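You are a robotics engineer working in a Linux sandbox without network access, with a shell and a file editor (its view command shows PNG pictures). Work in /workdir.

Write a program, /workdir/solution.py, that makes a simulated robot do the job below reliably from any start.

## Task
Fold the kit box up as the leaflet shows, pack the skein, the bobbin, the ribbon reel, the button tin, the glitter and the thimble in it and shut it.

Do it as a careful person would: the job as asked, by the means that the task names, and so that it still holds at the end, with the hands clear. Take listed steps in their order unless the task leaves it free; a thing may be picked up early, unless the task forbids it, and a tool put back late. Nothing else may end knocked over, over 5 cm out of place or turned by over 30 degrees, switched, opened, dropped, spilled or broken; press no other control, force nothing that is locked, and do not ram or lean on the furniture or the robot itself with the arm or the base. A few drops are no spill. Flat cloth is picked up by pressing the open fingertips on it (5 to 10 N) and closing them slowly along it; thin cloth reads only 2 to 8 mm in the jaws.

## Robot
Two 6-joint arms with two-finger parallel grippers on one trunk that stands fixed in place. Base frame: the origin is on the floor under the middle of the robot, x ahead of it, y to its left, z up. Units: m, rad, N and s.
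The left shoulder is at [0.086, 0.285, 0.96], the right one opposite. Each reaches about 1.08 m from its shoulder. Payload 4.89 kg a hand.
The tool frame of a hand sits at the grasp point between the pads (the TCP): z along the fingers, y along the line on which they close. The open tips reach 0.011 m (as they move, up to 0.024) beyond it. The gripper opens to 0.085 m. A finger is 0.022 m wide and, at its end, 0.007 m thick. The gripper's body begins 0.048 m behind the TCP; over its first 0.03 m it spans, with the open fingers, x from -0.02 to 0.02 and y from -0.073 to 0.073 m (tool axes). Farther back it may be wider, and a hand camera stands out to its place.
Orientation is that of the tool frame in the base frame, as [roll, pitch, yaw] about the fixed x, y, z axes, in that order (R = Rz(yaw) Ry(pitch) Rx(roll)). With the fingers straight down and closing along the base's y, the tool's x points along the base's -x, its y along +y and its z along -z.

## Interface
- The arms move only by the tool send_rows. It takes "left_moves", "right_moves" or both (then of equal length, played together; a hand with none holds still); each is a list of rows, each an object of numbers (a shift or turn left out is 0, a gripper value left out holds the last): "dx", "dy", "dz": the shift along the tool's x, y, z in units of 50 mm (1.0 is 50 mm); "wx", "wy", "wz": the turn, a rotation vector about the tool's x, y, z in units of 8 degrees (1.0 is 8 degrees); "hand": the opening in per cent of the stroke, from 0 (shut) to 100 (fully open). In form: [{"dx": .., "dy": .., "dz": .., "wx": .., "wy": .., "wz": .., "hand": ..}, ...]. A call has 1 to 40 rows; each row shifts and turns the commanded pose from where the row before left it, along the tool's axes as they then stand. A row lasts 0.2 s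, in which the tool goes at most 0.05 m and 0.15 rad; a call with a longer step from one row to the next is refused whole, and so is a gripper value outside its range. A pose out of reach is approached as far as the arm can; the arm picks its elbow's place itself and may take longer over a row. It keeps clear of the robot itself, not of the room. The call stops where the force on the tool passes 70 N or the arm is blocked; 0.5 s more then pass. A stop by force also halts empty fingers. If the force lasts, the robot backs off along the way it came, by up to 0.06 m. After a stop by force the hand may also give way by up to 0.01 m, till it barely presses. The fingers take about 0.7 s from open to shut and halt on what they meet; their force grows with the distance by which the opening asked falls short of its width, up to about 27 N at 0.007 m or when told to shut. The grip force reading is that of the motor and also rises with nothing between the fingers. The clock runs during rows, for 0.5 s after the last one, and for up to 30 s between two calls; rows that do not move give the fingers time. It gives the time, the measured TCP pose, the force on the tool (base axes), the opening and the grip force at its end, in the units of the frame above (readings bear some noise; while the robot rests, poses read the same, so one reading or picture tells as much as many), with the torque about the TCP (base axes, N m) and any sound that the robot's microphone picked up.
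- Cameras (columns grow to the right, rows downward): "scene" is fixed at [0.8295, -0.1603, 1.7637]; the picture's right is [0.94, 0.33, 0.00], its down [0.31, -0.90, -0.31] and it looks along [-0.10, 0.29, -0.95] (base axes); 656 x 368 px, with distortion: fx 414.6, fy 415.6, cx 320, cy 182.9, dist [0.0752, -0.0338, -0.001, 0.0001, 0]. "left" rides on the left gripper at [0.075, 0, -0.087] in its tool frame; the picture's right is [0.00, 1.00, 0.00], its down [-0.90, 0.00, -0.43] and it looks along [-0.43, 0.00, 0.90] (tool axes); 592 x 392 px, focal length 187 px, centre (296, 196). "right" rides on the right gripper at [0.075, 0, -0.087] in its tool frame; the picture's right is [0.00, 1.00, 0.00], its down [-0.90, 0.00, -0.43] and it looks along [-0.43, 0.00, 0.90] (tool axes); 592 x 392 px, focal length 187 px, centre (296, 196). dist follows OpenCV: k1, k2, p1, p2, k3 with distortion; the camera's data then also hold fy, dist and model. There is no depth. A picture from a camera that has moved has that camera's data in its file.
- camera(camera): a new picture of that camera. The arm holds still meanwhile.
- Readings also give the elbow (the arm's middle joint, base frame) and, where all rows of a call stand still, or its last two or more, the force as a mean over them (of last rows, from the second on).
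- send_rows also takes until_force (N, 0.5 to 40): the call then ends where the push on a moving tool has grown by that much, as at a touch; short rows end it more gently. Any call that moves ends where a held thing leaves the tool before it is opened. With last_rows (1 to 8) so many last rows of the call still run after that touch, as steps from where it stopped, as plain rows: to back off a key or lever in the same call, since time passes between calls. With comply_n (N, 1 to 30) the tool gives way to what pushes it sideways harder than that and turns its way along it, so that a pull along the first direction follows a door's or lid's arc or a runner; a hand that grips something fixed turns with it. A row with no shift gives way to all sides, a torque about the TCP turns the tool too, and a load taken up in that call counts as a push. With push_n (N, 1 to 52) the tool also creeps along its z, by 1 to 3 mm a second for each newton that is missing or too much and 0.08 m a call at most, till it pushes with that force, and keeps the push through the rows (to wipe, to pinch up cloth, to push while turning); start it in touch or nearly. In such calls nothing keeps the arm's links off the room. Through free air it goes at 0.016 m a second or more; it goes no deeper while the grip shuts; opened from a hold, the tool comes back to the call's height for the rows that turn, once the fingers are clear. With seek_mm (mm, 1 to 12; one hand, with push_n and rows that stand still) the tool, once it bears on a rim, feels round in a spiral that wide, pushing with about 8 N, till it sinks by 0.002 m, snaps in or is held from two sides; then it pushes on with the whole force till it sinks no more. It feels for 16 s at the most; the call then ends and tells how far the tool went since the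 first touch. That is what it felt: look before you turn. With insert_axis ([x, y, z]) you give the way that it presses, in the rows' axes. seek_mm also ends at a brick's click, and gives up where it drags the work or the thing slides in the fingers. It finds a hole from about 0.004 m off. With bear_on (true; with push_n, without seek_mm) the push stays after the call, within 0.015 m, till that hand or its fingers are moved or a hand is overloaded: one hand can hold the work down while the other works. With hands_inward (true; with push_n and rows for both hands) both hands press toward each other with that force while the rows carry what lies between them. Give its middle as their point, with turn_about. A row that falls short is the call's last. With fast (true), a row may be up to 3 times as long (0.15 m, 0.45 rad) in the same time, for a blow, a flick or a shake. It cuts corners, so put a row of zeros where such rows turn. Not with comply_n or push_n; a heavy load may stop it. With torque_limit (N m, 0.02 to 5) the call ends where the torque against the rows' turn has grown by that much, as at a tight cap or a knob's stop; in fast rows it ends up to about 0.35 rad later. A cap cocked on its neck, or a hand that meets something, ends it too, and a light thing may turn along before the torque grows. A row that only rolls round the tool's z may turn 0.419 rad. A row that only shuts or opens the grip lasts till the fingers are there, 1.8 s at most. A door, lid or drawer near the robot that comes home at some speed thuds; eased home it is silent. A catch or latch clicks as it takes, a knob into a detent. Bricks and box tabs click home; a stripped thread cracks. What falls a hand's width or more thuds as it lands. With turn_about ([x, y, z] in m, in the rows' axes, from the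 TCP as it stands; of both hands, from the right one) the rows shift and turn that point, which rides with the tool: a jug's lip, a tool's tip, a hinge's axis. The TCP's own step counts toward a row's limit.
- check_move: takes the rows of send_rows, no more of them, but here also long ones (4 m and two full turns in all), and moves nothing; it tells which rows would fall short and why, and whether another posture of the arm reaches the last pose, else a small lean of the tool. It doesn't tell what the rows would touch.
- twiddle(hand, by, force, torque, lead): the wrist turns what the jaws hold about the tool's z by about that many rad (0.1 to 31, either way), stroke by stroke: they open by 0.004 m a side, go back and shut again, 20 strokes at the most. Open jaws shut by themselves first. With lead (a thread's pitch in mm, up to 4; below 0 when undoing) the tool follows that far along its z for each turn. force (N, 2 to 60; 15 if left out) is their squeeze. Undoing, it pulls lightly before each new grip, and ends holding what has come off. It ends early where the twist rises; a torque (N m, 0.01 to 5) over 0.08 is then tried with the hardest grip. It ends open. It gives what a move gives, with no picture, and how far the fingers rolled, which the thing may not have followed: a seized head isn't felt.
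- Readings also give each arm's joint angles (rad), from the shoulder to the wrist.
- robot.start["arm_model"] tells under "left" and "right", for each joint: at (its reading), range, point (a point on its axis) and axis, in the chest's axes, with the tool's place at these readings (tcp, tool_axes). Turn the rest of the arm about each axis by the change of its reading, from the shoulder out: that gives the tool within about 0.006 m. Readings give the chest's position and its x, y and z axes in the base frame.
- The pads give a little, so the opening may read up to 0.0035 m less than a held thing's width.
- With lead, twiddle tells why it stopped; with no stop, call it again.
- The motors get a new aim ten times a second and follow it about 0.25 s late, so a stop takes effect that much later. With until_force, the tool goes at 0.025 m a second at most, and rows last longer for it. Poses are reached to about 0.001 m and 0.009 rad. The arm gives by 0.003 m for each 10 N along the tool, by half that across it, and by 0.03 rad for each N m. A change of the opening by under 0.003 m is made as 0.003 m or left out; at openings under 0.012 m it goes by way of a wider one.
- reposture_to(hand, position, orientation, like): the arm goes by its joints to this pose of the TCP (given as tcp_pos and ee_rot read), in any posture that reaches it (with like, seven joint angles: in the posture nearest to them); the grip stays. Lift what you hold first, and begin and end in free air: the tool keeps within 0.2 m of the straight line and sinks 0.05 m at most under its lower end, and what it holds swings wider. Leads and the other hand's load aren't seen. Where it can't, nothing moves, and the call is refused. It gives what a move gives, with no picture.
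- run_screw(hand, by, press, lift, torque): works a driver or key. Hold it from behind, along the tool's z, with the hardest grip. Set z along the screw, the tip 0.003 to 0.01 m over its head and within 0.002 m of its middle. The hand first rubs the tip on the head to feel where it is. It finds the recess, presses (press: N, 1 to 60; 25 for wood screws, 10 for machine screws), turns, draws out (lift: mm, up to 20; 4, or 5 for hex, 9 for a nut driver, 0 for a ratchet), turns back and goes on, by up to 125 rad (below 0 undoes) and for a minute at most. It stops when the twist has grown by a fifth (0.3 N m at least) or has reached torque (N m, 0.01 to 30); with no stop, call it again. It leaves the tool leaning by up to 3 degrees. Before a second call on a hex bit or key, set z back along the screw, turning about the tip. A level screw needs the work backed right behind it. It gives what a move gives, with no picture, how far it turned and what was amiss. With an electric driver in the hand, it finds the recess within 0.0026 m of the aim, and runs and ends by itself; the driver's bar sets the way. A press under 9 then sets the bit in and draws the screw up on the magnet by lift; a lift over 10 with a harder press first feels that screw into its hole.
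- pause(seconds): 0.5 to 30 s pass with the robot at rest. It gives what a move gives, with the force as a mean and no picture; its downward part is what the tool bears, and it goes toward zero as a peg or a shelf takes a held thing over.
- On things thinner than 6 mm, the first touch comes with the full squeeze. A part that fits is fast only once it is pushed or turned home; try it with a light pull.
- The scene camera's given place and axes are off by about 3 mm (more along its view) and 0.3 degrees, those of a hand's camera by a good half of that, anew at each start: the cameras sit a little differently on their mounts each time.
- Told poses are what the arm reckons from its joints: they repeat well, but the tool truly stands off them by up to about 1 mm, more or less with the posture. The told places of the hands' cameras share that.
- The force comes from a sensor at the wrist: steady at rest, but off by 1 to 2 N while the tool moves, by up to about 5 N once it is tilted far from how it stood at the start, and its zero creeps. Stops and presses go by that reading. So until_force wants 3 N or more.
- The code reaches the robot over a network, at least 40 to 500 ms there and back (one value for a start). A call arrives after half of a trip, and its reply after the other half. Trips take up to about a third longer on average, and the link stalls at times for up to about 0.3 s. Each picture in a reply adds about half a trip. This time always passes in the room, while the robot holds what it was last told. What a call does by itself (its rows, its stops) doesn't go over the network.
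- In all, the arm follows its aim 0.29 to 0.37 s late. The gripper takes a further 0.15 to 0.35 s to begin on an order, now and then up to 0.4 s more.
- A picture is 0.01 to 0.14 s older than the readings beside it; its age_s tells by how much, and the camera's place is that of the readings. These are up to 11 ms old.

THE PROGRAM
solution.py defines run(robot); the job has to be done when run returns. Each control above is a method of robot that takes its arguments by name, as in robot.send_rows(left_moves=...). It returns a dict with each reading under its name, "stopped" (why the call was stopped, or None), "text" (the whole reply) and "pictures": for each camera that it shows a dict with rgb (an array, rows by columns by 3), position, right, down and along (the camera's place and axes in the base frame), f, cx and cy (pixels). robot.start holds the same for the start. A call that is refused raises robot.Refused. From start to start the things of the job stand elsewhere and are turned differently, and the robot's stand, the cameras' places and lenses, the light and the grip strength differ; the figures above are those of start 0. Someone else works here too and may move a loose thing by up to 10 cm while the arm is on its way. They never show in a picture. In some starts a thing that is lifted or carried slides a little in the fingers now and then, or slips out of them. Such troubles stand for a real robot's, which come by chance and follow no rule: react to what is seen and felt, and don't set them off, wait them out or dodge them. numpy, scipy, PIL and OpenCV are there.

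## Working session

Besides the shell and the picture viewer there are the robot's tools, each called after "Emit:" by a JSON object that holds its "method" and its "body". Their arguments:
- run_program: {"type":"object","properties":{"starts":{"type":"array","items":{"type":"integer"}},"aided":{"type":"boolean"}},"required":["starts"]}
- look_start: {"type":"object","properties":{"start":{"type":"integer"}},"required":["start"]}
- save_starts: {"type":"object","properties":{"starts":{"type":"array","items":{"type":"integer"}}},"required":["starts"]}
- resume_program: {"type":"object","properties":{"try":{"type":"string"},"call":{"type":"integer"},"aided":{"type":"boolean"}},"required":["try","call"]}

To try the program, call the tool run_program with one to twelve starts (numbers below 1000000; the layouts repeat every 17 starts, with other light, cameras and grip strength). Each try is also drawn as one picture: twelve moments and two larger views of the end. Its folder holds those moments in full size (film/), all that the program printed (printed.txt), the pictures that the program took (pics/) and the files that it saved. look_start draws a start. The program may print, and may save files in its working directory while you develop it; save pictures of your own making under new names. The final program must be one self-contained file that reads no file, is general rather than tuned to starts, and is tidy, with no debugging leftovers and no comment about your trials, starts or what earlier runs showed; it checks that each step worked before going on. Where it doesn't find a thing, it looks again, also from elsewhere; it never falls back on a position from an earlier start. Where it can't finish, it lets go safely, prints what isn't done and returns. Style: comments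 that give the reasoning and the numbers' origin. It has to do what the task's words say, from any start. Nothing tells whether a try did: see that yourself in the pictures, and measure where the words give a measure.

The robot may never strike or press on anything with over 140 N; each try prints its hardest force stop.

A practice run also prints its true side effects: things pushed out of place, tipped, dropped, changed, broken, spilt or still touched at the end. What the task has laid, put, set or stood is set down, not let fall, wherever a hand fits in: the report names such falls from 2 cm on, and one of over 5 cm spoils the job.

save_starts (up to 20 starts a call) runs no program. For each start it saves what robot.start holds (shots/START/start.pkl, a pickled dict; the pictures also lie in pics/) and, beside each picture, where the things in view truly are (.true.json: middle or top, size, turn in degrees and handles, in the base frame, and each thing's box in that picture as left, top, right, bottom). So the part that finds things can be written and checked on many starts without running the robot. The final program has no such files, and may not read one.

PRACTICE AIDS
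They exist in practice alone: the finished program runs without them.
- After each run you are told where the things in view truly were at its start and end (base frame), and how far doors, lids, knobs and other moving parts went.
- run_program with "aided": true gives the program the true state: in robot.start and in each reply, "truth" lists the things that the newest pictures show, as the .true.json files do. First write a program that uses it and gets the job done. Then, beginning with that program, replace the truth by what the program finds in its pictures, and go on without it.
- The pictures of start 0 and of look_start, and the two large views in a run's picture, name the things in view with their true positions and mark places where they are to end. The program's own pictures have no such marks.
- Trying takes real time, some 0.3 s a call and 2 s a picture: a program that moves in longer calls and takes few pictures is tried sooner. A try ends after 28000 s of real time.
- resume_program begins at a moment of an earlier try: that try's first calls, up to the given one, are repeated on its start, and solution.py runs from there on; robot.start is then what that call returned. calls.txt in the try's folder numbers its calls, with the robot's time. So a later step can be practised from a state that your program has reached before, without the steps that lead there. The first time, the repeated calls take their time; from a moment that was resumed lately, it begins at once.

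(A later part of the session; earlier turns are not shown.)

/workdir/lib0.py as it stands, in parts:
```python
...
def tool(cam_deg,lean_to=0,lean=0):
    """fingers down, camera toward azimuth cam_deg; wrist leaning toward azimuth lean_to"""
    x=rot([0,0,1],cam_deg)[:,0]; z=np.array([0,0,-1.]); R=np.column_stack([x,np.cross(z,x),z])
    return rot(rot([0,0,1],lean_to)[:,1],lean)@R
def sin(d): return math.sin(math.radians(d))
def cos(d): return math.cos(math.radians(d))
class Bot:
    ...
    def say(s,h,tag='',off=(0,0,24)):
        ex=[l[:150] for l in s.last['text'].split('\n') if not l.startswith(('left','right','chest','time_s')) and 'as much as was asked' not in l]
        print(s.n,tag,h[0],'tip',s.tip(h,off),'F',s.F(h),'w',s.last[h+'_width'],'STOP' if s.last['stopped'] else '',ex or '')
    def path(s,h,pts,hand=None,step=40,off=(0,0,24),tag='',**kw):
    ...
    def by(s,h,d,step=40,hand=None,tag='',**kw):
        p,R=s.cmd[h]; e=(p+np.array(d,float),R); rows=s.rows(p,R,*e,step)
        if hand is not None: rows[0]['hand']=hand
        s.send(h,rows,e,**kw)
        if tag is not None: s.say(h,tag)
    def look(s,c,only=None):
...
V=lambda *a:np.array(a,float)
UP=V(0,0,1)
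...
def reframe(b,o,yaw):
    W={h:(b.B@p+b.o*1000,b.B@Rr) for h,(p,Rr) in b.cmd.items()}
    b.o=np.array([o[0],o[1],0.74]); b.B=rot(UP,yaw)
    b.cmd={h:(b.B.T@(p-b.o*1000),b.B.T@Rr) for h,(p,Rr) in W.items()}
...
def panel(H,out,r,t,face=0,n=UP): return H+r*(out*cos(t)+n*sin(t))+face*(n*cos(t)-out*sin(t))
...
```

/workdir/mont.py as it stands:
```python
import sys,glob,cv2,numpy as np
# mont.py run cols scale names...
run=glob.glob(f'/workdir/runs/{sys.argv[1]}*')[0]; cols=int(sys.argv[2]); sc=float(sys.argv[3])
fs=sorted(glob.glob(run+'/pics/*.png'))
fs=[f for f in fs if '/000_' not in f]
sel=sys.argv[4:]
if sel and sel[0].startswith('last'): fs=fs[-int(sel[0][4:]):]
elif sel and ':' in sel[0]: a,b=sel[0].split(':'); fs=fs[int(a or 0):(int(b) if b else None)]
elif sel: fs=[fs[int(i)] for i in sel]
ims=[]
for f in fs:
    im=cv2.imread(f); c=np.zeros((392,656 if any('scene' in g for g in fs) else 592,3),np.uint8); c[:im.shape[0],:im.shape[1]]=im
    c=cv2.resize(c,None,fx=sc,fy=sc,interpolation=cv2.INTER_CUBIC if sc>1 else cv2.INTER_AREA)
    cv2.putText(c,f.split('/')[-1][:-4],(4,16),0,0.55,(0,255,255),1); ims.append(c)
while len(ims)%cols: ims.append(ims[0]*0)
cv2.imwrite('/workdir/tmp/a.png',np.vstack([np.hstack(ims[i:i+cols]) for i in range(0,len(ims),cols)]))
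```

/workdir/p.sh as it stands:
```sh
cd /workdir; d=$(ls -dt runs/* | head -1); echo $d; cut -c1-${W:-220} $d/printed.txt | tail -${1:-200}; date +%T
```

View /workdir/start0/pics/000_scene.png

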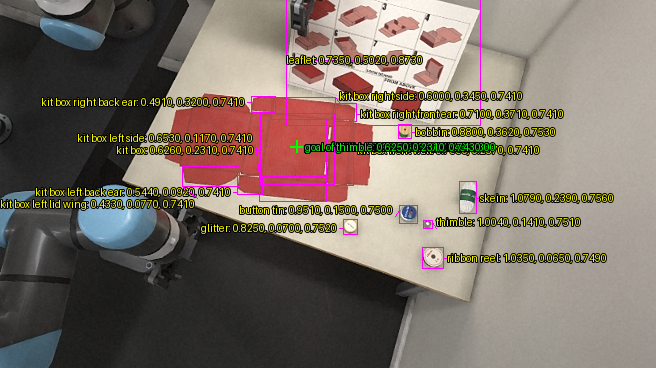

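```bash
cd /workdir; ./p.sh 80; python3 mont.py 011 4 0.6; ls runs/002_start0/pics
```

```text
runs/011_start0
2 bite l tip [190.6   1.1  -0.1] F [15.   0.5  0.6] w 0.0  
3 pry l tip [185.1   1.1  23.6] F [12.6  1.2  2.5] w 0.0  
4   look left BOX [-0.7  0.9  1. ] y90.0 t0; front wall=1; inner wall=13; left side=73; wall top=13
5 pry l tip [166.8   1.1  43.6] F [8.4 1.5 7.4] w 0.0  
6   look left BOX [-0.7  0.9  1. ] y90.0 t0; inner wall=39; left side=73; wall top=20
7 out l tip [202.4  -0.4   4.1] F [-0.3 -0.4  0.6] w 0.0  
8   look left BOX [-0.7  0.9  1. ] y90.0 t0; inner wall=14; left side=73; right side=74; wall top=4
9 up l tip [173.4   0.2  39.7] F [4.  0.6 1.7] w 0.0  
10   look left BOX [-0.7  0.9  1. ] y90.0 t0; front wall=6; inner wall=38; left side=73; wall top=18
11 up l tip [134.7  -0.1  74.2] F [ 2.8 -0.8  0.3] w 0.0  
12   look left BOX [-0.7  0.9  1. ] y90.0 t0; front wall=37; inner wall=38; left side=73; wall top=19
13 up l tip [64.  -0.3 83.9] F [1.4 0.  1.7] w 0.0  
14   look left BOX [-0.7  0.9  1. ] y90.0 t0; front wall=86; inner wall=32; left side=73; wall top=16
15 over l tip [46.7 -0.3 66.6] F [ 0.4 -0.3 10.8] w 0.0  
16   look left BOX [-0.7  0.9  1. ] y90.0 t0; front wall=93; inner wall=53; left side=76; wall top=20
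17 open l tip [74.3 -0.4 61.4] F [-0.6 -0.4  7. ] w 0.0444  
18   look left BOX [-0.7  0.9  1. ] y90.0 t0; front wall=93; inner wall=61; left side=77; wall top=20
19 down30 l tip [72.2 -0.5 37.7] F [ 0.5 -0.3  9.8] w 0.0472  
20   look left BOX [-0.7  0.9  1. ] y90.0 t0; front wall=87; inner wall=81; left side=79; wall top=14
21 down54 l tip [76.8 -0.8 27.3] F [-0.1 -0.2  8.6] w 0.0424  
22   look left BOX [-0.7  0.9  1. ] y90.0 t0; front wall=87; inner wall=80; left side=78; wall top=14
23 down72 l tip [77.3 -0.8 23.2] F [-7.8 -0.9 10.8] w 0.0432  
24   look left BOX [0.3 0.9 1. ] y90.0 t0; front wall=87; inner wall=83; left side=79; wall top=14
25 down90 l tip [80.2 -1.2 21.1] F [-3.9  0.2  6.8] w 0.044 STOP ['stopped in row 3 (left hand): the held thing left the tool; the commanded pose is now the measured one']
26   look left BOX [2.3 0.9 1. ] y90.0 t0; front wall=86; inner wall=84; left side=79; wall top=15
27 pinch l tip [83.1 -0.7 19.1] F [-5.9 -1.   9.8] w 0.0444  
28 held l tip [83.2 -1.  18.3] F [-4.5 -1.5  7.3] w 0.0444  
29   look left BOX [5.3 1.9 1. ] y90.0 t0; front wall=86; inner wall=87; left side=80; wall top=14
30  l tip [83.2 -1.  18.8] F [-0.4  0.1  1.3] w 0.044  
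32   look left BOX [4.3 1.9 1. ] y90.0 t0; front wall=51; inner wall=51; left side=77; wall top=8
33   look scene BOX [4.3 1.9 1. ] y90.0 t0; front wall=50; inner wall=51; left side=77; wall top=8
22:56:32
000_left.json
000_left.png
000_right.json
000_right.png
000_scene.json
000_scene.png
002_left.json
002_left.png
005_left.json
005_left.png
007_left.json
007_left.png
009_left.json
009_left.png
011_left.json
011_left.png
015_left.json
015_left.png
018_left.json
018_left.png
020_left.json
020_left.png
022_left.json
022_left.png
025_left.json
025_left.png
```

View /workdir/tmp/a.png

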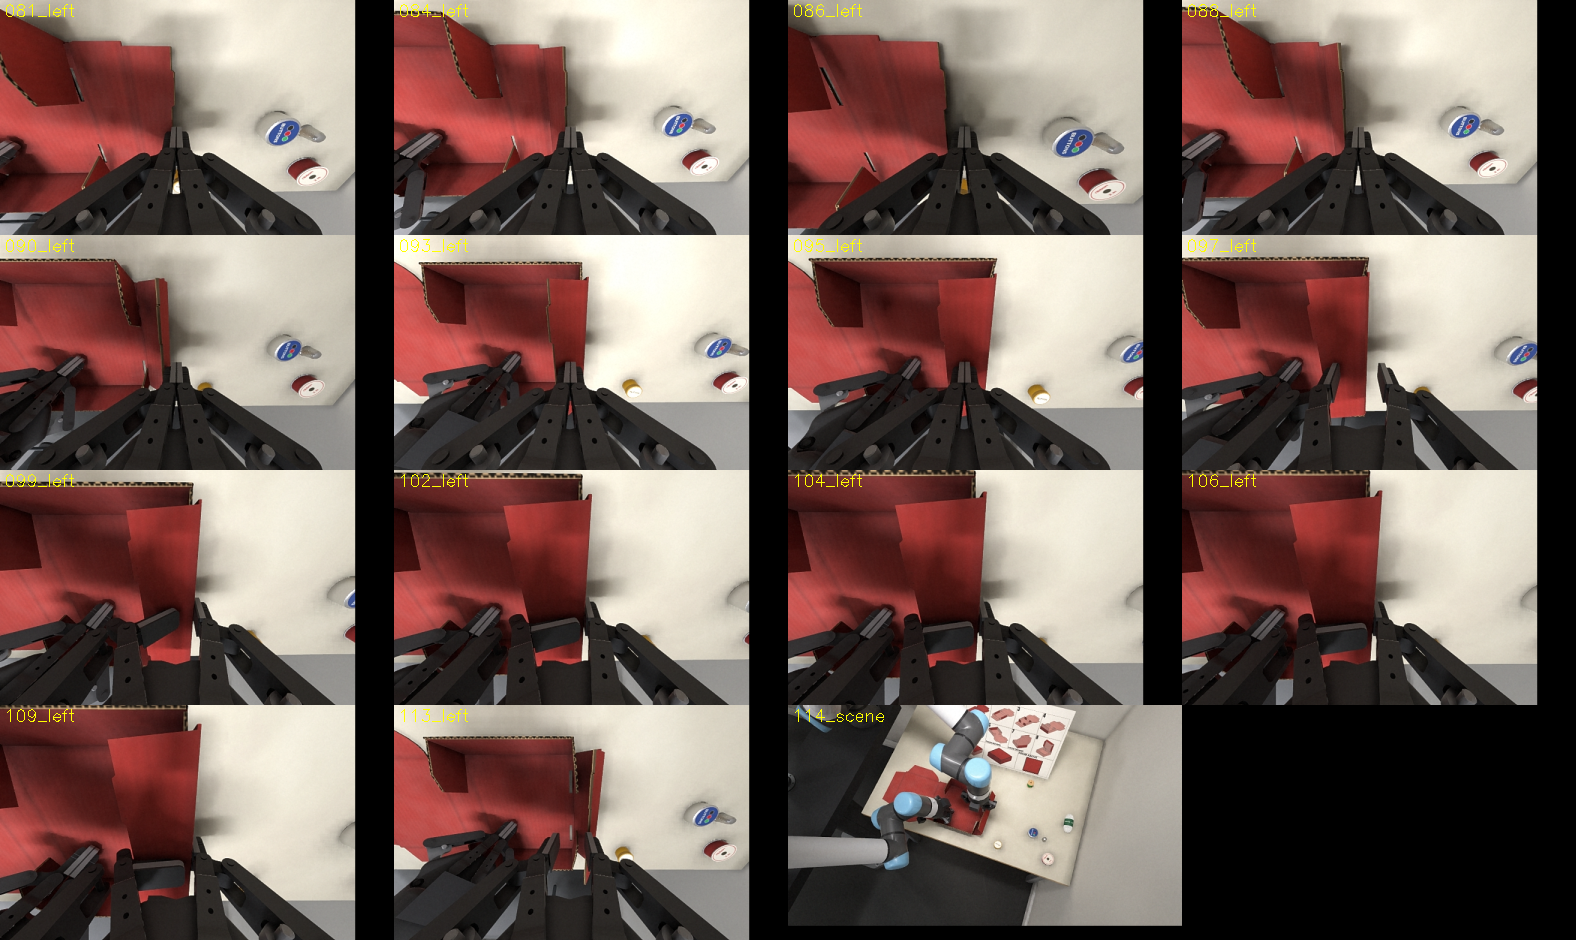

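```bash
cd /workdir; cat >> lib0.py <<'EOF'
def front(b,h,Rt,v=0):
    H=V(86.5,v,1.5); out=V(1,0,0); H1=V(140,v,1.5)
    off=V(0,-7*np.sign(Rt[:,1]@out),24)
    E=V(192,v,0); pen=7.5
    b.path(h,[(E+out*7+UP*80,Rt),E+out*7+UP*6],off=off,hand=0,tag=None)
    b.path(h,[E+out*6-UP*1.5,E+out*2-UP*1.5,E-out*pen-UP*1.5],step=4,off=off,tag='bite')
    b.path(h,[panel(H1,out,52-pen,t,-2.5) for t in np.linspace(0,62,12)[1:]],off=off,tag='pry')
    b.path(h,[panel(H1,out,60,62,-2),panel(H1,out,62,28),V(202,v,4)],off=off,step=20,tag='out')
    r=102; T=V(86.5,v,53)
    b.path(h,[panel(H,out,r-(t>20)*3,t,-1.5)-UP*min(14,panel(H,out,r,t)[2]-5) for t in range(8,105,6)]+[panel(T,UP,42,t,-1.5,-out) for t in np.arange(40,81,10)],off=off,step=20,tag='over'); b.look(h)
    return off
EOF
cat lib0.py > solution.py; cat >> solution.py <<'EOF'
def run(robot):
    b=Bot(robot); reframe(b,(0.6267,0.1531),0); b.only=('wall','side','front ear')
    off=-front(b,L,tool(90))*V(1,1,-1)
    def c(be,rho=37,deep=2.5):
        Hh=V(81,0,59-6*max(0,be-40)/50)
        return Hh+rho*V(-cos(be),0,-sin(be))+(1.5-deep)*V(-sin(be),0,cos(be))
    b.path(L,[(c(0,30),tool(90,180,7)),(c(10,33),tool(90,180,14)),(c(20,36),tool(90,180,22))],off=off,step=10,tag='b20'); b.look(L)
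    Rr=tool(0,-90,35)
    b.path(R,[V(-40,-40,100),V(-20,-150,110),(V(120,-120,100),Rr),V(115,-10,60),V(112,0,22)],tag='round')
    b.look(L)
    b.path(R,[V(99,0,22)],step=5,tag='back'); b.look(R)
    for grp in ((28,36,44),(50,56,62),(68,74),(80,85),(90,),):
        b.path(L,[c(be) for be in grp],off=off,step=10,tag=f'b{grp[-1]}'); b.say(R); b.look(L)
    for i in range(2):
        b.by(L,[3,0,0],tag='more'); b.by(R,[-2,0,0],tag='more'); b.look(L)
    b.by(L,[-25,0,5]); b.by(R,[15,0,0]); b.look(L); b.look(R)
EOF
```

```text
(no output)
```

Emit:
{"method": "resume_program", "body": {"try": "runs/010_start0", "call": 56, "aided": true}}

```text
start 0: the program ran to its end; ended at 162 s after 32 calls; force stops 2, the hardest at 85 N; side effects: kit box inner is still touched; picture: runs/012_start0/film.png
truly, at the start (base frame, m): kit box middle [0.626, 0.231, 0.741], turned 103.0 degrees; skein middle [1.079, 0.239, 0.756], turned -86.0 degrees; kit box inside top [0.625, 0.231, 0.743], turned 103.0 degrees; bobbin middle [0.88, 0.362, 0.753], turned 143.0 degrees; ribbon reel middle [1.035, 0.065, 0.749], turned 67.0 degrees; button tin middle [0.951, 0.15, 0.75], turned -91.0 degrees; glitter middle [0.825, 0.07, 0.752], turned -24.0 degrees; thimble middle [1.004, 0.141, 0.751], turned 42.0 degrees; leaflet middle [0.735, 0.502, 0.873], turned 2.0 degrees; kit box left back ear middle [0.544, 0.092, 0.741], turned to 0.0 degrees (shut 90.0, open 0.0); kit box right side middle [0.6, 0.345, 0.741], turned to 0.0 degrees (shut 90.0, open 0.0); kit box left lid wing middle [0.433, 0.077, 0.741], turned to 0.0 degrees (shut 90.0, open 0.0); kit box right front ear middle [0.71, 0.371, 0.741], turned to -0.0 degrees (shut 90.0, open 0.0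); kit box right back ear middle [0.491, 0.32, 0.741], turned to 0.0 degrees (shut 90.0, open 0.0); kit box left side middle [0.653, 0.117, 0.741], turned to 0.0 degrees (shut 90.0, open 0.0); kit box front wall middle [0.736, 0.257, 0.741], turned to -0.0 degrees (shut 90.0, open 0.0)
truly, at the end (base frame, m): kit box middle [0.637, 0.16, 0.742], turned 85.0 degrees; skein middle [1.079, 0.239, 0.756], turned -86.0 degrees; kit box inside top [0.636, 0.16, 0.743], turned 85.0 degrees; bobbin middle [0.88, 0.362, 0.753], turned 143.0 degrees; ribbon reel middle [1.035, 0.065, 0.749], turned 67.0 degrees; button tin middle [0.951, 0.15, 0.75], turned -91.0 degrees; glitter middle [0.828, 0.053, 0.752], turned -14.0 degrees; thimble middle [1.004, 0.141, 0.751], turned 42.0 degrees; kit box front wall middle [0.725, 0.152, 0.767], turned to 88.0 degrees (shut 90.0, open 0.0); kit box inner wall middle [0.706, 0.154, 0.778], turned to 100.3 degrees (shut 90.0, open 0.0); kit box wall top middle [0.723, 0.152, 0.795], turned to 44.0 degrees (shut 90.0, open 0.0); kit box right front ear middle [0.726, 0.216, 0.769], turned to 89.4 degrees (shut 90.0, open 0.0); kit box left side middle [0.629, 0.067, 0.767], turned to 86.3 degrees (shut 90.0, open 0.0); kit box right side middle [0.646, 0.253, 0.767], turned to 86.4 degrees (shut 90.0, open 0.0); kit box left back ear middle [0.545, 0.103, 0.769], turned to 82.7 degrees (shut 90.0, open 0.0); kit box back wall middle [0.526, 0.17, 0.742], turned to -0.0 degrees (shut 90.0, open 0.0)
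truly, parts that move: kit box left back ear turns from 90 (shut) to 0 (open) degrees: 0 at the start, 0 to 82.9 on the way, 82.7 at the end; kit box right side turns from 90 (shut) to 0 (open) degrees: 0 at the start, 0 to 87.9 on the way, 86.4 at the end; kit box left lid wing turns from 90 (shut) to 0 (open) degrees: 0 at the start, 0 to 0 on the way, 0 at the end; kit box right front ear turns from 90 (shut) to 0 (open) degrees: -0 at the start, -0 to 109 on the way, 89.4 at the end; kit box right back ear turns from 90 (shut) to 0 (open) degrees: 0 at the start, 0 to 83.5 on the way, 83.5 at the end; kit box left side turns from 90 (shut) to 0 (open) degrees: 0 at the start, 0 to 87.8 on the way, 86.3 at the end; kit box front wall turns from 90 (shut) to 0 (open) degrees: -0 at the start, -0.1 to 94.1 on the way, 88 at the end; kit box back wall turns from 90 (shut) to 0 (open) degrees: 0.1 at the start, -0 to 0.2 on the way, -0 at the end
 hardest at 85 N', 'stopped in row 5 (left hand): the force on the tool passed its limit at 85 N (the readings are from after the stop); the commanded pose is now the mea']
17  r tip [101.8  -0.9  10.4] F [2.6 0.5 2.1] w 0.0 STOP ['stops so far: 2, the hardest at 85 N', 'stopped in row 5 (left hand): the force on the tool passed its limit at 85 N (the readings are from after the stop); the commanded pose is now the mea']
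18   look left BOX [-0.7  0.9  1. ] y90.0 t0; front wall=91; inner wall=86; left front ear=103; left side=84; right front ear=103; right side=84; wall top=18
19 b85 l tip [75.  -1.1 38.6] F [-25.6   3.9  50.5] w 0.0  ['stops so far: 2, the hardest at 85 N']
19  r tip [104.6  -1.7   9.8] F [15.   1.1 -2.9] w 0.0  ['stops so far: 2, the hardest at 85 N']
20   look left BOX [3.3 3.9 1. ] y87.0 t0; front wall=89; inner wall=110; left front ear=90; left side=85; right front ear=90; right side=85; wall top=36
21 b90 l tip [77.3 -1.3 31. ] F [-26.7   2.5  36.8] w 0.0  ['stops so far: 2, the hardest at 85 N']
21  r tip [105.7  -2.3   9.6] F [16.4  0.1  1.4] w 0.0  ['stops so far: 2, the hardest at 85 N']
22   look left BOX [5.3 4.9 1. ] y86.0 t0; front wall=89; inner wall=113; left front ear=90; left side=86; right front ear=90; right side=86; wall top=46
23 more l tip [75.8 -0.6 14.2] F [-13.7   1.2   8.2] w 0.0  ['stops so far: 2, the hardest at 85 N']
24 more r tip [103.7  -2.2   9. ] F [15.9 -0.1 -1.9] w 0.0  ['stops so far: 2, the hardest at 85 N']
25   look left BOX [5.3 6.9 1. ] y85.0 t0; front wall=90; inner wall=121; left front ear=90; left side=88; right front ear=90; right side=88; wall top=58
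26 more l tip [77.1 -0.7 13.1] F [-21.8  -0.4   6.2] w 0.0  ['stops so far: 2, the hardest at 85 N']
27 more r tip [103.6  -2.8   8.7] F [25.5  2.3  1.4] w 0.0  ['stops so far: 2, the hardest at 85 N']
28   look left BOX [5.3 6.9 2. ] y85.0 t0; front wall=90; inner wall=120; left front ear=90; left side=88; right front ear=90; right side=88; wall top=60
29  l tip [57.3  0.7 15.7] F [-1.4  0.9  1. ] w 0.0  ['stops so far: 2, the hardest at 85 N']
30  r tip [112.5  -0.3   9.9] F [1.  0.8 1.3] w 0.0  ['stops so far: 2, the hardest at 85 N']
31   look left BOX [10.3  6.9  2. ] y85.0 t0; front wall=88; inner wall=100; left front ear=89; left side=86; right front ear=89; right side=86; wall top=44
32   look right BOX [10.3  6.9  2. ] y85.0 t0; front wall=88; inner wall=100; left front ear=89; left side=86; right front ear=89; right side=86; wall top=44
```

```bash
cd /workdir; W=170 ./p.sh 80; python3 mont.py 012 4 0.66
```

```text
runs/012_start0
2 bite l tip [190.5   0.9  -0.1] F [14.9  0.7  0.3] w 0.0  
3 pry l tip [167.3   1.   43.8] F [8.9 2.9 6.8] w 0.0  
4 out l tip [202.9   0.1   4.4] F [-0.4  0.4 -0.3] w 0.0  
5 over l tip [46.4 -0.2 66.7] F [ 0.9 -0.4 12. ] w 0.0  
6   look left BOX [-0.7  0.9  1. ] y90.0 t0; front wall=94; inner wall=45; left front ear=106; left side=76; right front ear=106; wall top=26
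7 b20 l tip [57.3  0.1 65.6] F [19.   0.9 37.2] w 0.0  
8   look left BOX [-0.7  0.9  1. ] y90.0 t0; front wall=94; inner wall=58; left front ear=107; left side=77; right front ear=107; wall top=22
9 round r tip [111.9   0.1  10.1] F [0.9 0.6 1.2] w 0.0  
10   look left BOX [-4.7  0.9  1. ] y90.0 t0; front wall=93; inner wall=66; left front ear=109; left side=81; right front ear=109; right side=81; wall top=26
11 back r tip [100.   -0.1  10.8] F [1.5 0.6 1.1] w 0.0  
12   look right BOX [-4.7  0.9  1. ] y90.0 t0; front wall=93; inner wall=66; left front ear=109; left side=81; right front ear=109; right side=81; wall top=27
13 b44 l tip [55.  -0.3 57.5] F [-13.7   3.4  54.1] w 0.0  
13  r tip [98.7 -0.3 11.3] F [1.7 0.6 1.2] w 0.0  
14   look left BOX [-4.7  0.9  1. ] y90.0 t0; front wall=92; inner wall=80; left front ear=107; left side=82; right front ear=107; right side=82; wall top=18
15 b62 l tip [59.2 -0.9 57.5] F [-3.1  0.3  6.4] w 0.0 STOP ['stops so far: 1, the hardest at 78 N', 'stopped in row 3 (left hand): the force on the tool passed its limit
15  r tip [100.5  -0.6  10.8] F [1.4 0.6 1.6] w 0.0 STOP ['stops so far: 1, the hardest at 78 N', 'stopped in row 3 (left hand): the force on the tool passed its limit at
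16   look left BOX [-2.7 -0.1  1. ] y90.0 t0; front wall=91; inner wall=81; left front ear=105; left side=83; right front ear=105; right side=83; wall top=19
17 b74 l tip [61.8 -1.1 56. ] F [-4.1 -0.4  6.5] w 0.0 STOP ['stops so far: 2, the hardest at 85 N', 'stopped in row 5 (left hand): the force on the tool passed its limit
17  r tip [101.8  -0.9  10.4] F [2.6 0.5 2.1] w 0.0 STOP ['stops so far: 2, the hardest at 85 N', 'stopped in row 5 (left hand): the force on the tool passed its limit at
18   look left BOX [-0.7  0.9  1. ] y90.0 t0; front wall=91; inner wall=86; left front ear=103; left side=84; right front ear=103; right side=84; wall top=18
19 b85 l tip [75.  -1.1 38.6] F [-25.6   3.9  50.5] w 0.0  ['stops so far: 2, the hardest at 85 N']
19  r tip [104.6  -1.7   9.8] F [15.   1.1 -2.9] w 0.0  ['stops so far: 2, the hardest at 85 N']
20   look left BOX [3.3 3.9 1. ] y87.0 t0; front wall=89; inner wall=110; left front ear=90; left side=85; right front ear=90; right side=85; wall top=36
21 b90 l tip [77.3 -1.3 31. ] F [-26.7   2.5  36.8] w 0.0  ['stops so far: 2, the hardest at 85 N']
21  r tip [105.7  -2.3   9.6] F [16.4  0.1  1.4] w 0.0  ['stops so far: 2, the hardest at 85 N']
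22   look left BOX [5.3 4.9 1. ] y86.0 t0; front wall=89; inner wall=113; left front ear=90; left side=86; right front ear=90; right side=86; wall top=46
23 more l tip [75.8 -0.6 14.2] F [-13.7   1.2   8.2] w 0.0  ['stops so far: 2, the hardest at 85 N']
24 more r tip [103.7  -2.2   9. ] F [15.9 -0.1 -1.9] w 0.0  ['stops so far: 2, the hardest at 85 N']
25   look left BOX [5.3 6.9 1. ] y85.0 t0; front wall=90; inner wall=121; left front ear=90; left side=88; right front ear=90; right side=88; wall top=58
26 more l tip [77.1 -0.7 13.1] F [-21.8  -0.4   6.2] w 0.0  ['stops so far: 2, the hardest at 85 N']
27 more r tip [103.6  -2.8   8.7] F [25.5  2.3  1.4] w 0.0  ['stops so far: 2, the hardest at 85 N']
28   look left BOX [5.3 6.9 2. ] y85.0 t0; front wall=90; inner wall=120; left front ear=90; left side=88; right front ear=90; right side=88; wall top=60
29  l tip [57.3  0.7 15.7] F [-1.4  0.9  1. ] w 0.0  ['stops so far: 2, the hardest at 85 N']
30  r tip [112.5  -0.3   9.9] F [1.  0.8 1.3] w 0.0  ['stops so far: 2, the hardest at 85 N']
31   look left BOX [10.3  6.9  2. ] y85.0 t0; front wall=88; inner wall=100; left front ear=89; left side=86; right front ear=89; right side=86; wall top=44
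32   look right BOX [10.3  6.9  2. ] y85.0 t0; front wall=88; inner wall=100; left front ear=89; left side=86; right front ear=89; right side=86; wall top=44
22:59:55
```

View /workdir/tmp/a.png

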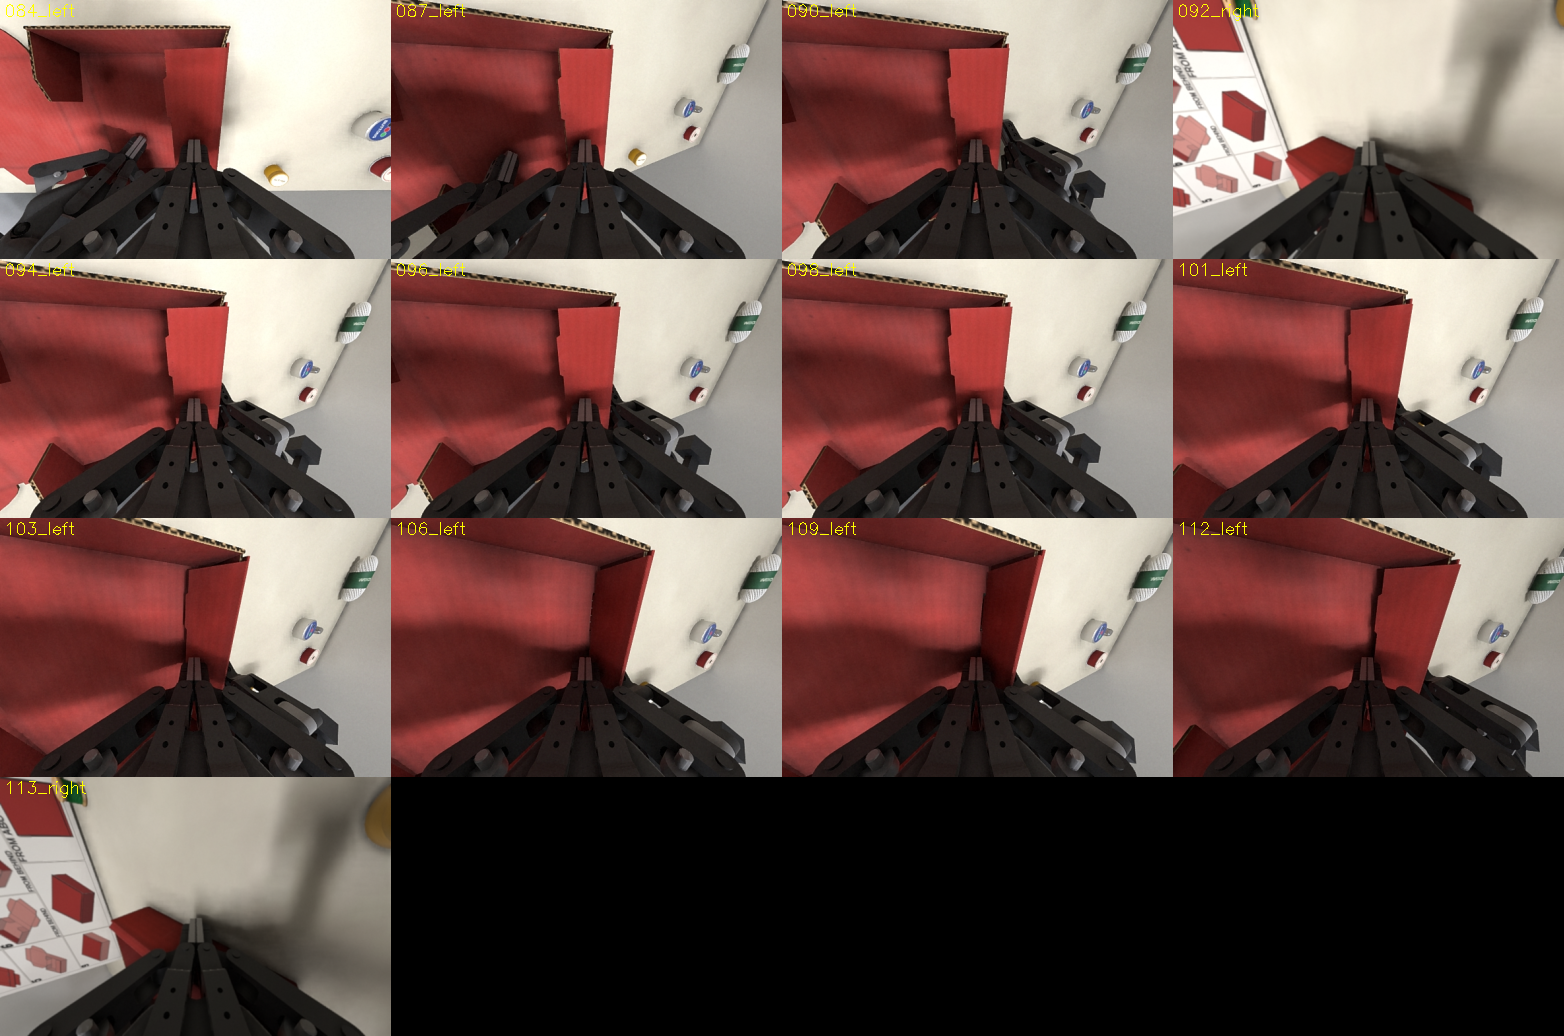

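```bash
cd /workdir; for r in 003 004 005 006 007 008; do echo == $r; cut -c1-200 runs/${r}_start0/printed.txt | tail -32; done
```

```text
== 003
1  left tip [ -0.7  39.4 199.9] F [-0.3 -0.2  0.8] w 0.0  
2  left tip [ 0.8 39.5 15.4] F [-0.3 -0.2  0.8] w 0.0  
3  left tip [ 0.3 39.8  5. ] F [-0.8 -0.5  2.5] w 0.0 stopped in row 6 (left hand): the force on the tool changed by as much as was asked; the commanded pose now lies on the row's line, as far along a
4 zero left tip [ 0.3 39.8  5.1] F [-0.8 -0.5  2. ] w 0.0  
5 2 deeper left tip [ 0.3 39.9  4.7] F [-1.4 -0.4  5.6] w 0.0  
6 zero left tip [ 0.3 39.9  4.7] F [-1.6 -0.3  5.4] w 0.0  
7 zero left tip [ 0.3 39.9  4.7] F [-1.4 -0.6  5.3] w 0.0  
8 bear left tip [ 0.5 39.6  4.7] F [-4.5  2.9 15.7] w 0.0  
9  right tip [   0.2 -164.8  100.8] F [-0.3 -0.4  0.8] w 0.0  
10  right tip [   0.1 -165.6   15. ] F [ 0.4 -0.2  0.7] w 0.0  
11  right tip [  -0.6 -165.7   -0.3] F [-0.6 -0.5  0.6] w 0.0 stopped in row 7 (right hand): the force on the tool changed by as much as was asked; the commanded pose now lies on the row's line, as fa
12 zero right tip [  -0.  -165.4   -0.3] F [-0.6 -0.6  2. ] w 0.0  
13 up right tip [  -0.  -165.4   -0.3] F [-0.7 -0.4  2.2] w 0.0  
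14 look right BOX [0. 0. 1.] yaw103.0 tilt0; left side=0; right side=0; front wall=0; back wall=0; left back ear=0; left front ear=-0; right back ear=0; right front ear=0
15  right tip [   0.2 -153.2   -0.1] F [ 0.2 -0.8  0.4] w 0.0 stopped in row 9 (right hand): the force on the tool changed by as much as was asked; the commanded pose now lies on the row's line, as fa
16 zero right tip [   0.2 -153.2    0. ] F [ 0.2 -0.5  0.3] w 0.0  
16  left tip [ 0.8 39.4  4.6] F [-4.6  2.4 19.3] w 0.0  
17 look right BOX [ 1.  -0.2  1. ] yaw103.0 tilt0; left side=0; right side=0; left back ear=0; left front ear=-0; front wall=0; back wall=0; right back ear=0; right front ear=0
18 more right tip [   0.7 -153.    -0.1] F [ 0.1 -2.5  0.2] w 0.0  
19 up right tip [   0.4 -153.2    3.7] F [ 0.2 -2.8 -1. ] w 0.0  
20 look right BOX [ 1.  -0.2  1. ] yaw103.0 tilt0; left side=3; right side=0; left front ear=-0; left back ear=0; front wall=0; back wall=0; right back ear=0; right front ear=0
21 up right tip [   0.3 -150.9    9.9] F [ 0.3 -0.7  0.4] w 0.0  
22 look right BOX [ 1.  -0.2  1. ] yaw103.0 tilt0; left side=1; right side=0; left front ear=-0; left back ear=0; front wall=0; back wall=0; right back ear=0; right front ear=0
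23 up right tip [   0.3 -148.    17.8] F [-0.4 -0.2 -0.1] w 0.0  
24 look right BOX [ 1.  -0.2  1. ] yaw103.0 tilt0; left side=1; right side=0; left back ear=0; left front ear=-0; front wall=0; back wall=0; right back ear=0; right front ear=0
25 look scene BOX [ 1.  -0.2  1. ] yaw103.0 tilt0; left side=1; right side=0; left back ear=0; left front ear=-0; front wall=0; back wall=0; right back ear=0; right front ear=0
== 004
3 bear l tip [-0.2 39.6  4.6] F [-1.9  1.8  7.3] w 0.0  
6  r tip [  -0.4 -160.1    0.7] F [-0.1 -0.1  0.4] w 0.0  
7  r tip [   0.4 -153.5    0.5] F [ -0.7 -12.2   0.2] w 0.0  
8 arc5 r tip [   0.5 -153.2    4.1] F [  0.1 -10.2  -1. ] w 0.0  
9 arc10 r tip [   0.4 -152.6    7.3] F [ 0.5 -9.7 -1.7] w 0.0  
10 look right BOX [ 1.  -0.2  1. ] y103.0 t0; left side=8
11 arc20 r tip [  -0.6 -146.6   15.6] F [-0.2 -0.7  0.4] w 0.0  
12 arc30 r tip [  -0.5 -143.6   23.1] F [-0.  -0.2 -0.1] w 0.0  
13 look right BOX [ 1.  -0.2  1. ] y103.0 t0
14 arc45 r tip [  -0.4 -135.9   32.4] F [-0.4 -0.2  0. ] w 0.0  
15 arc60 r tip [  -0.2 -124.6   38.4] F [-0.2 -0.7  0.3] w 0.0  
16 look right BOX [ 1.  -0.2  1. ] y103.0 t0
17  r tip [  -0.5 -155.1   38.6] F [-0.2  0.1  0.1] w 0.0  
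18 look right BOX [ 1.  -0.2  1. ] y103.0 t0
19 push90 r tip [  -0.4 -103.4   40.3] F [-0.2 -0.7 -0.1] w 0.0  
20 look right BOX [ 1.  -0.2  1. ] y103.0 t0
21  r tip [  -0.5 -134.9   38.5] F [-0.1 -0.5  0.2] w 0.0  
22 look right BOX [ 1.  -0.2  1. ] y103.0 t0
23 push110 r tip [  0.1 -90.9  38. ] F [ 0.1 -0.   0.2] w 0.0  
24 look right BOX [ 1.  -0.2  1. ] y103.0 t0
25  r tip [  -0.5 -134.9   38.5] F [-0.3  0.1  0.1] w 0.0  
26 look right BOX [ 1.  -0.2  1. ] y103.0 t0
27 push130 r tip [ -0.7 -79.   30.9] F [-0.1 -0.3  0.5] w 0.0  
28 look right BOX [ 1.  -0.2  1. ] y103.0 t0
29  r tip [  -0.6 -134.8   38.4] F [-0.4  0.1  0.3] w 0.0  
30 look right BOX [ 1.  -0.2  1. ] y103.0 t0
31 push150 r tip [ -0.2 -70.4  21.3] F [-0.2 -0.3  0.7] w 0.0  
32 look right BOX [ 1.  -0.2  1. ] y103.0 t0
33  r tip [  -0.4 -135.2   37.7] F [-0.3  0.2  0.7] w 0.0  
34 look right BOX [ 1.  -0.2  1. ] y103.0 t0
35 look right BOX [ 1.9 -0.5  1. ] y103.0 t0
36 look scene BOX [ 1.9 -0.5  1. ] y103.0 t0
== 005
8 arc4 r tip [   0.1 -153.8    1.9] F [ -0.9 -18.2  -0.2] w 0.0  
9 arc8 r tip [  -0.1 -153.5    4.4] F [ -0.6 -17.5   0.1] w 0.0  
10 arc12 r tip [   0.1 -153.     7.8] F [ -0.7 -17.7  -0.8] w 0.0  
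11 arc16 r tip [   0.3 -152.6   10.7] F [ -0.7 -17.5  -0.7] w 0.0  
12 arc20 r tip [   0.4 -151.4   13.7] F [ -0.4 -17.7  -0.4] w 0.0  
13 look right BOX [ 1.  -0.2  1. ] y103.0 t0; left side=16
14 arc25 r tip [   0.4 -150.3   18.2] F [ -1.2 -18.1   1.7] w 0.0  
15 arc30 r tip [   0.4 -148.4   22.6] F [ -1.  -17.8   3.1] w 0.0  
16 arc40 r tip [   0.6 -144.1   30.3] F [ -2.5 -17.4   6.5] w 0.0  
17 look right BOX [ 1.  -0.2  1. ] y103.0 t0; left side=37
18 arc50 r tip [   0.5 -138.2   37.3] F [ -3.2 -15.2   8.9] w 0.0  
19 arc60 r tip [   0.6 -130.3   43.4] F [ -3.3 -12.6  10.8] w 0.0  
20 look right BOX [ 1.9 -0.5  1. ] y103.0 t0; left side=58
20  l tip [ 1.  38.8  4.3] F [-4.5  9.6 32.7] w 0.0  
21  r tip [  -0.3 -155.9   39. ] F [0.3 0.5 0.4] w 0.0  
22 look right BOX [ 1.9 -0.5  1. ] y103.0 t0; left side=26
23  r tip [   0.1 -160.8    5.5] F [-0.1  0.1  0.6] w 0.0  
24  r tip [   0.2 -147.8    9.3] F [ -3.  -18.5   8.2] w 0.0  
25 push90 r tip [  -0.2 -106.4   39. ] F [-1.6 -3.5 -0.8] w 0.0  
26 look right BOX [ 1.9 -0.5  1. ] y103.0 t0; left side=88
28 look right BOX [ 1.9 -0.5  1. ] y103.0 t0; left side=44
29 push110 r tip [  0.3 -90.9  38.7] F [ 0.3 -0.7  0. ] w 0.0  
30 look right BOX [ 1.9 -0.5  1. ] y103.0 t0; left side=44
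32 look right BOX [ 1.9 -0.5  1. ] y103.0 t0; left side=44
33 push130 r tip [  0.1 -79.5  31.7] F [ 0.1 -0.4  0.6] w 0.0  
34 look right BOX [ 1.7 -1.4  1. ] y103.0 t0; left side=44
36 look right BOX [ 1.7 -1.4  1. ] y103.0 t0; left side=44
37 push150 r tip [ -0.5 -70.1  21.7] F [-0.3 -0.1  0.9] w 0.0  
38 look right BOX [ 1.7 -1.4  1. ] y103.0 t0; left side=44
40 look right BOX [ 1.7 -1.4  1. ] y103.0 t0; left side=44
41 look right BOX [ 2.7 -1.7  1. ] y103.0 t0; left side=44
42 look scene BOX [ 2.7 -1.7  1. ] y103.0 t0; left side=44
== 006
1 push90 r tip [   0.3 -105.4   43.6] F [ 0.1 -3.9 -0.9] w 0.0  
2 look right BOX [ 1.9 -0.5  1. ] y103.0 t0; left side=89
4 look right BOX [ 1.9 -0.5  1. ] y103.0 t0; left side=44
5 push90 r tip [   0.6 -105.1   43.5] F [ 1.  -3.3 -0.7] w 0.0  
5 held r tip [   0.6 -105.    43.5] F [ 0.7 -3.3 -0.8] w 0.0  
6 look right BOX [ 1.7 -1.4  1. ] y103.0 t0; left side=90
8 look right BOX [ 1.7 -1.4  1. ] y103.0 t0; left side=52
9 push90 r tip [   0.6 -105.    43. ] F [-0.8 -3.8 -0.3] w 0.0  
10 look right BOX [ 1.7 -1.4  1. ] y103.0 t0; left side=90
12 look right BOX [ 1.7 -1.4  1. ] y103.0 t0; left side=52
13 push120 r tip [  0.4 -83.9  38.6] F [-0.6 -4.1  1.2] w 0.0  
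14 look right BOX [ 1.7 -1.4  1. ] y103.0 t0; left side=120
16 look right BOX [ 1.7 -1.4  1. ] y103.0 t0; left side=61
17 push150 r tip [  0.6 -70.6  27.8] F [-2.8 -9.5  8.5] w 0.0  
18 look right BOX [ 1.7 -1.4  1. ] y103.0 t0; left side=143; left back ear=-16; left front ear=-16
20 look right BOX [ 1.7 -1.4  1. ] y103.0 t0; left side=74; left back ear=-5; left front ear=-5
21 push165 r tip [  0.5 -66.7  22.3] F [ -5.4 -14.   16.9] w 0.0  
22 look right BOX [ 2.7 -1.7  1. ] y103.0 t0; left side=153; left back ear=-47; left front ear=-47
24 look right BOX [ 2.7 -1.7  1. ] y103.0 t0; left side=83; left back ear=-31; left front ear=-31
25 push180 r tip [  0.7 -63.8  15.5] F [-10.  -15.2  25.9] w 0.0  
26 look right BOX [ 2.7 -1.7  1. ] y103.0 t0; left side=162; left back ear=-79; left front ear=-79
28 look right BOX [ 2.7 -1.7  1. ] y103.0 t0; left side=90; left back ear=-39; left front ear=-39
29 look right BOX [ 2.5 -2.6  1. ] y103.0 t0; left side=90; left back ear=-39; left front ear=-39
30 push180 r tip [  0.2 -63.7  15.3] F [ -9.4 -14.7  25.2] w 0.0  
30 held r tip [  1.1 -63.3  15.3] F [ -8.7 -14.8  28.7] w 0.0  
31 look right BOX [ 2.7 -1.7  1. ] y103.0 t0; left side=162; left back ear=-79; left front ear=-79
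33 look right BOX [ 2.7 -1.7  1. ] y103.0 t0; left side=97; left back ear=-45; left front ear=-45
34 look scene BOX [ 2.7 -1.7  1. ] y103.0 t0; left side=97; left back ear=-45; left front ear=-45
== 007
1 held 3 r tip [   0.6 -105.3   43.8] F [ 0.2 -3.5 -0.9] w 0.0  
3 look right BOX [ 1.9 -0.5  1. ] y103.0 t0; left side=49
4 held 6 r tip [   0.3 -104.9   43.4] F [-0.  -3.6 -0.4] w 0.0  
6 look right BOX [ 1.7 -1.4  1. ] y103.0 t0; left side=52
7 held 15 r tip [   1.1 -104.9   43.4] F [-0.8 -3.5  0.4] w 0.0  
9 look right BOX [ 1.7 -1.4  1. ] y103.0 t0; left side=52
10 held 30 r tip [   0.9 -105.2   43.6] F [ 0.2 -3.6 -0.9] w 0.0  
12 look right BOX [ 2.7 -1.7  1. ] y103.0 t0; left side=52
13 held 120 r tip [   0.5 -105.2   43.7] F [ 0.5 -3.9 -0.3] w 0.0  
15 look right BOX [ 2.5 -2.6  1. ] y103.0 t0; left side=53
16 held 0 r tip [  0.7 -78.5  35.4] F [ 0.2 -4.6  1.7] w 0.0  
18 look right BOX [ 2.5 -2.6  1. ] y103.0 t0; left side=66
19 held 10 r tip [  0.4 -78.   35.3] F [-1.  -4.   1.6] w 0.0  
21 look right BOX [ 2.5 -2.6  1. ] y103.0 t0; left side=77
22 held 30 r tip [  0.9 -77.7  34.8] F [ 0.3 -2.8  1.9] w 0.0  
24 look right BOX [ 2.5 -2.6  1. ] y103.0 t0; left side=78
== 008
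3 press l tip [-0.3  0.4  2.4] F [-2.7  0.6  7.8] w 0.0856  
4 slide l tip [  0.6 -28.6   2.3] F [0.1 3.7 7.5] w 0.086  
5 look left BOX [  1.5 -19.9   1. ] y102.0 t0
6 turn l tip [  0.5 -30.3   2.2] F [-0.1 -0.5  7.5] w 0.086  
7 look left BOX [  2.2 -21.1   1. ] y101.0 t0
8 slide l tip [-24.  -89.2   2.2] F [1.9 3.4 7.9] w 0.086  
9 look left BOX [-12.7 -58.6   1. ] y99.0 t0
10  l tip [-26.  -89.5  86.5] F [ 0.  -0.3  0. ] w 0.0852  
11 look left BOX [-13.9 -59.4   1. ] y99.0 t0
12 look scene BOX [-13.9 -59.4   1. ] y99.0 t0
```

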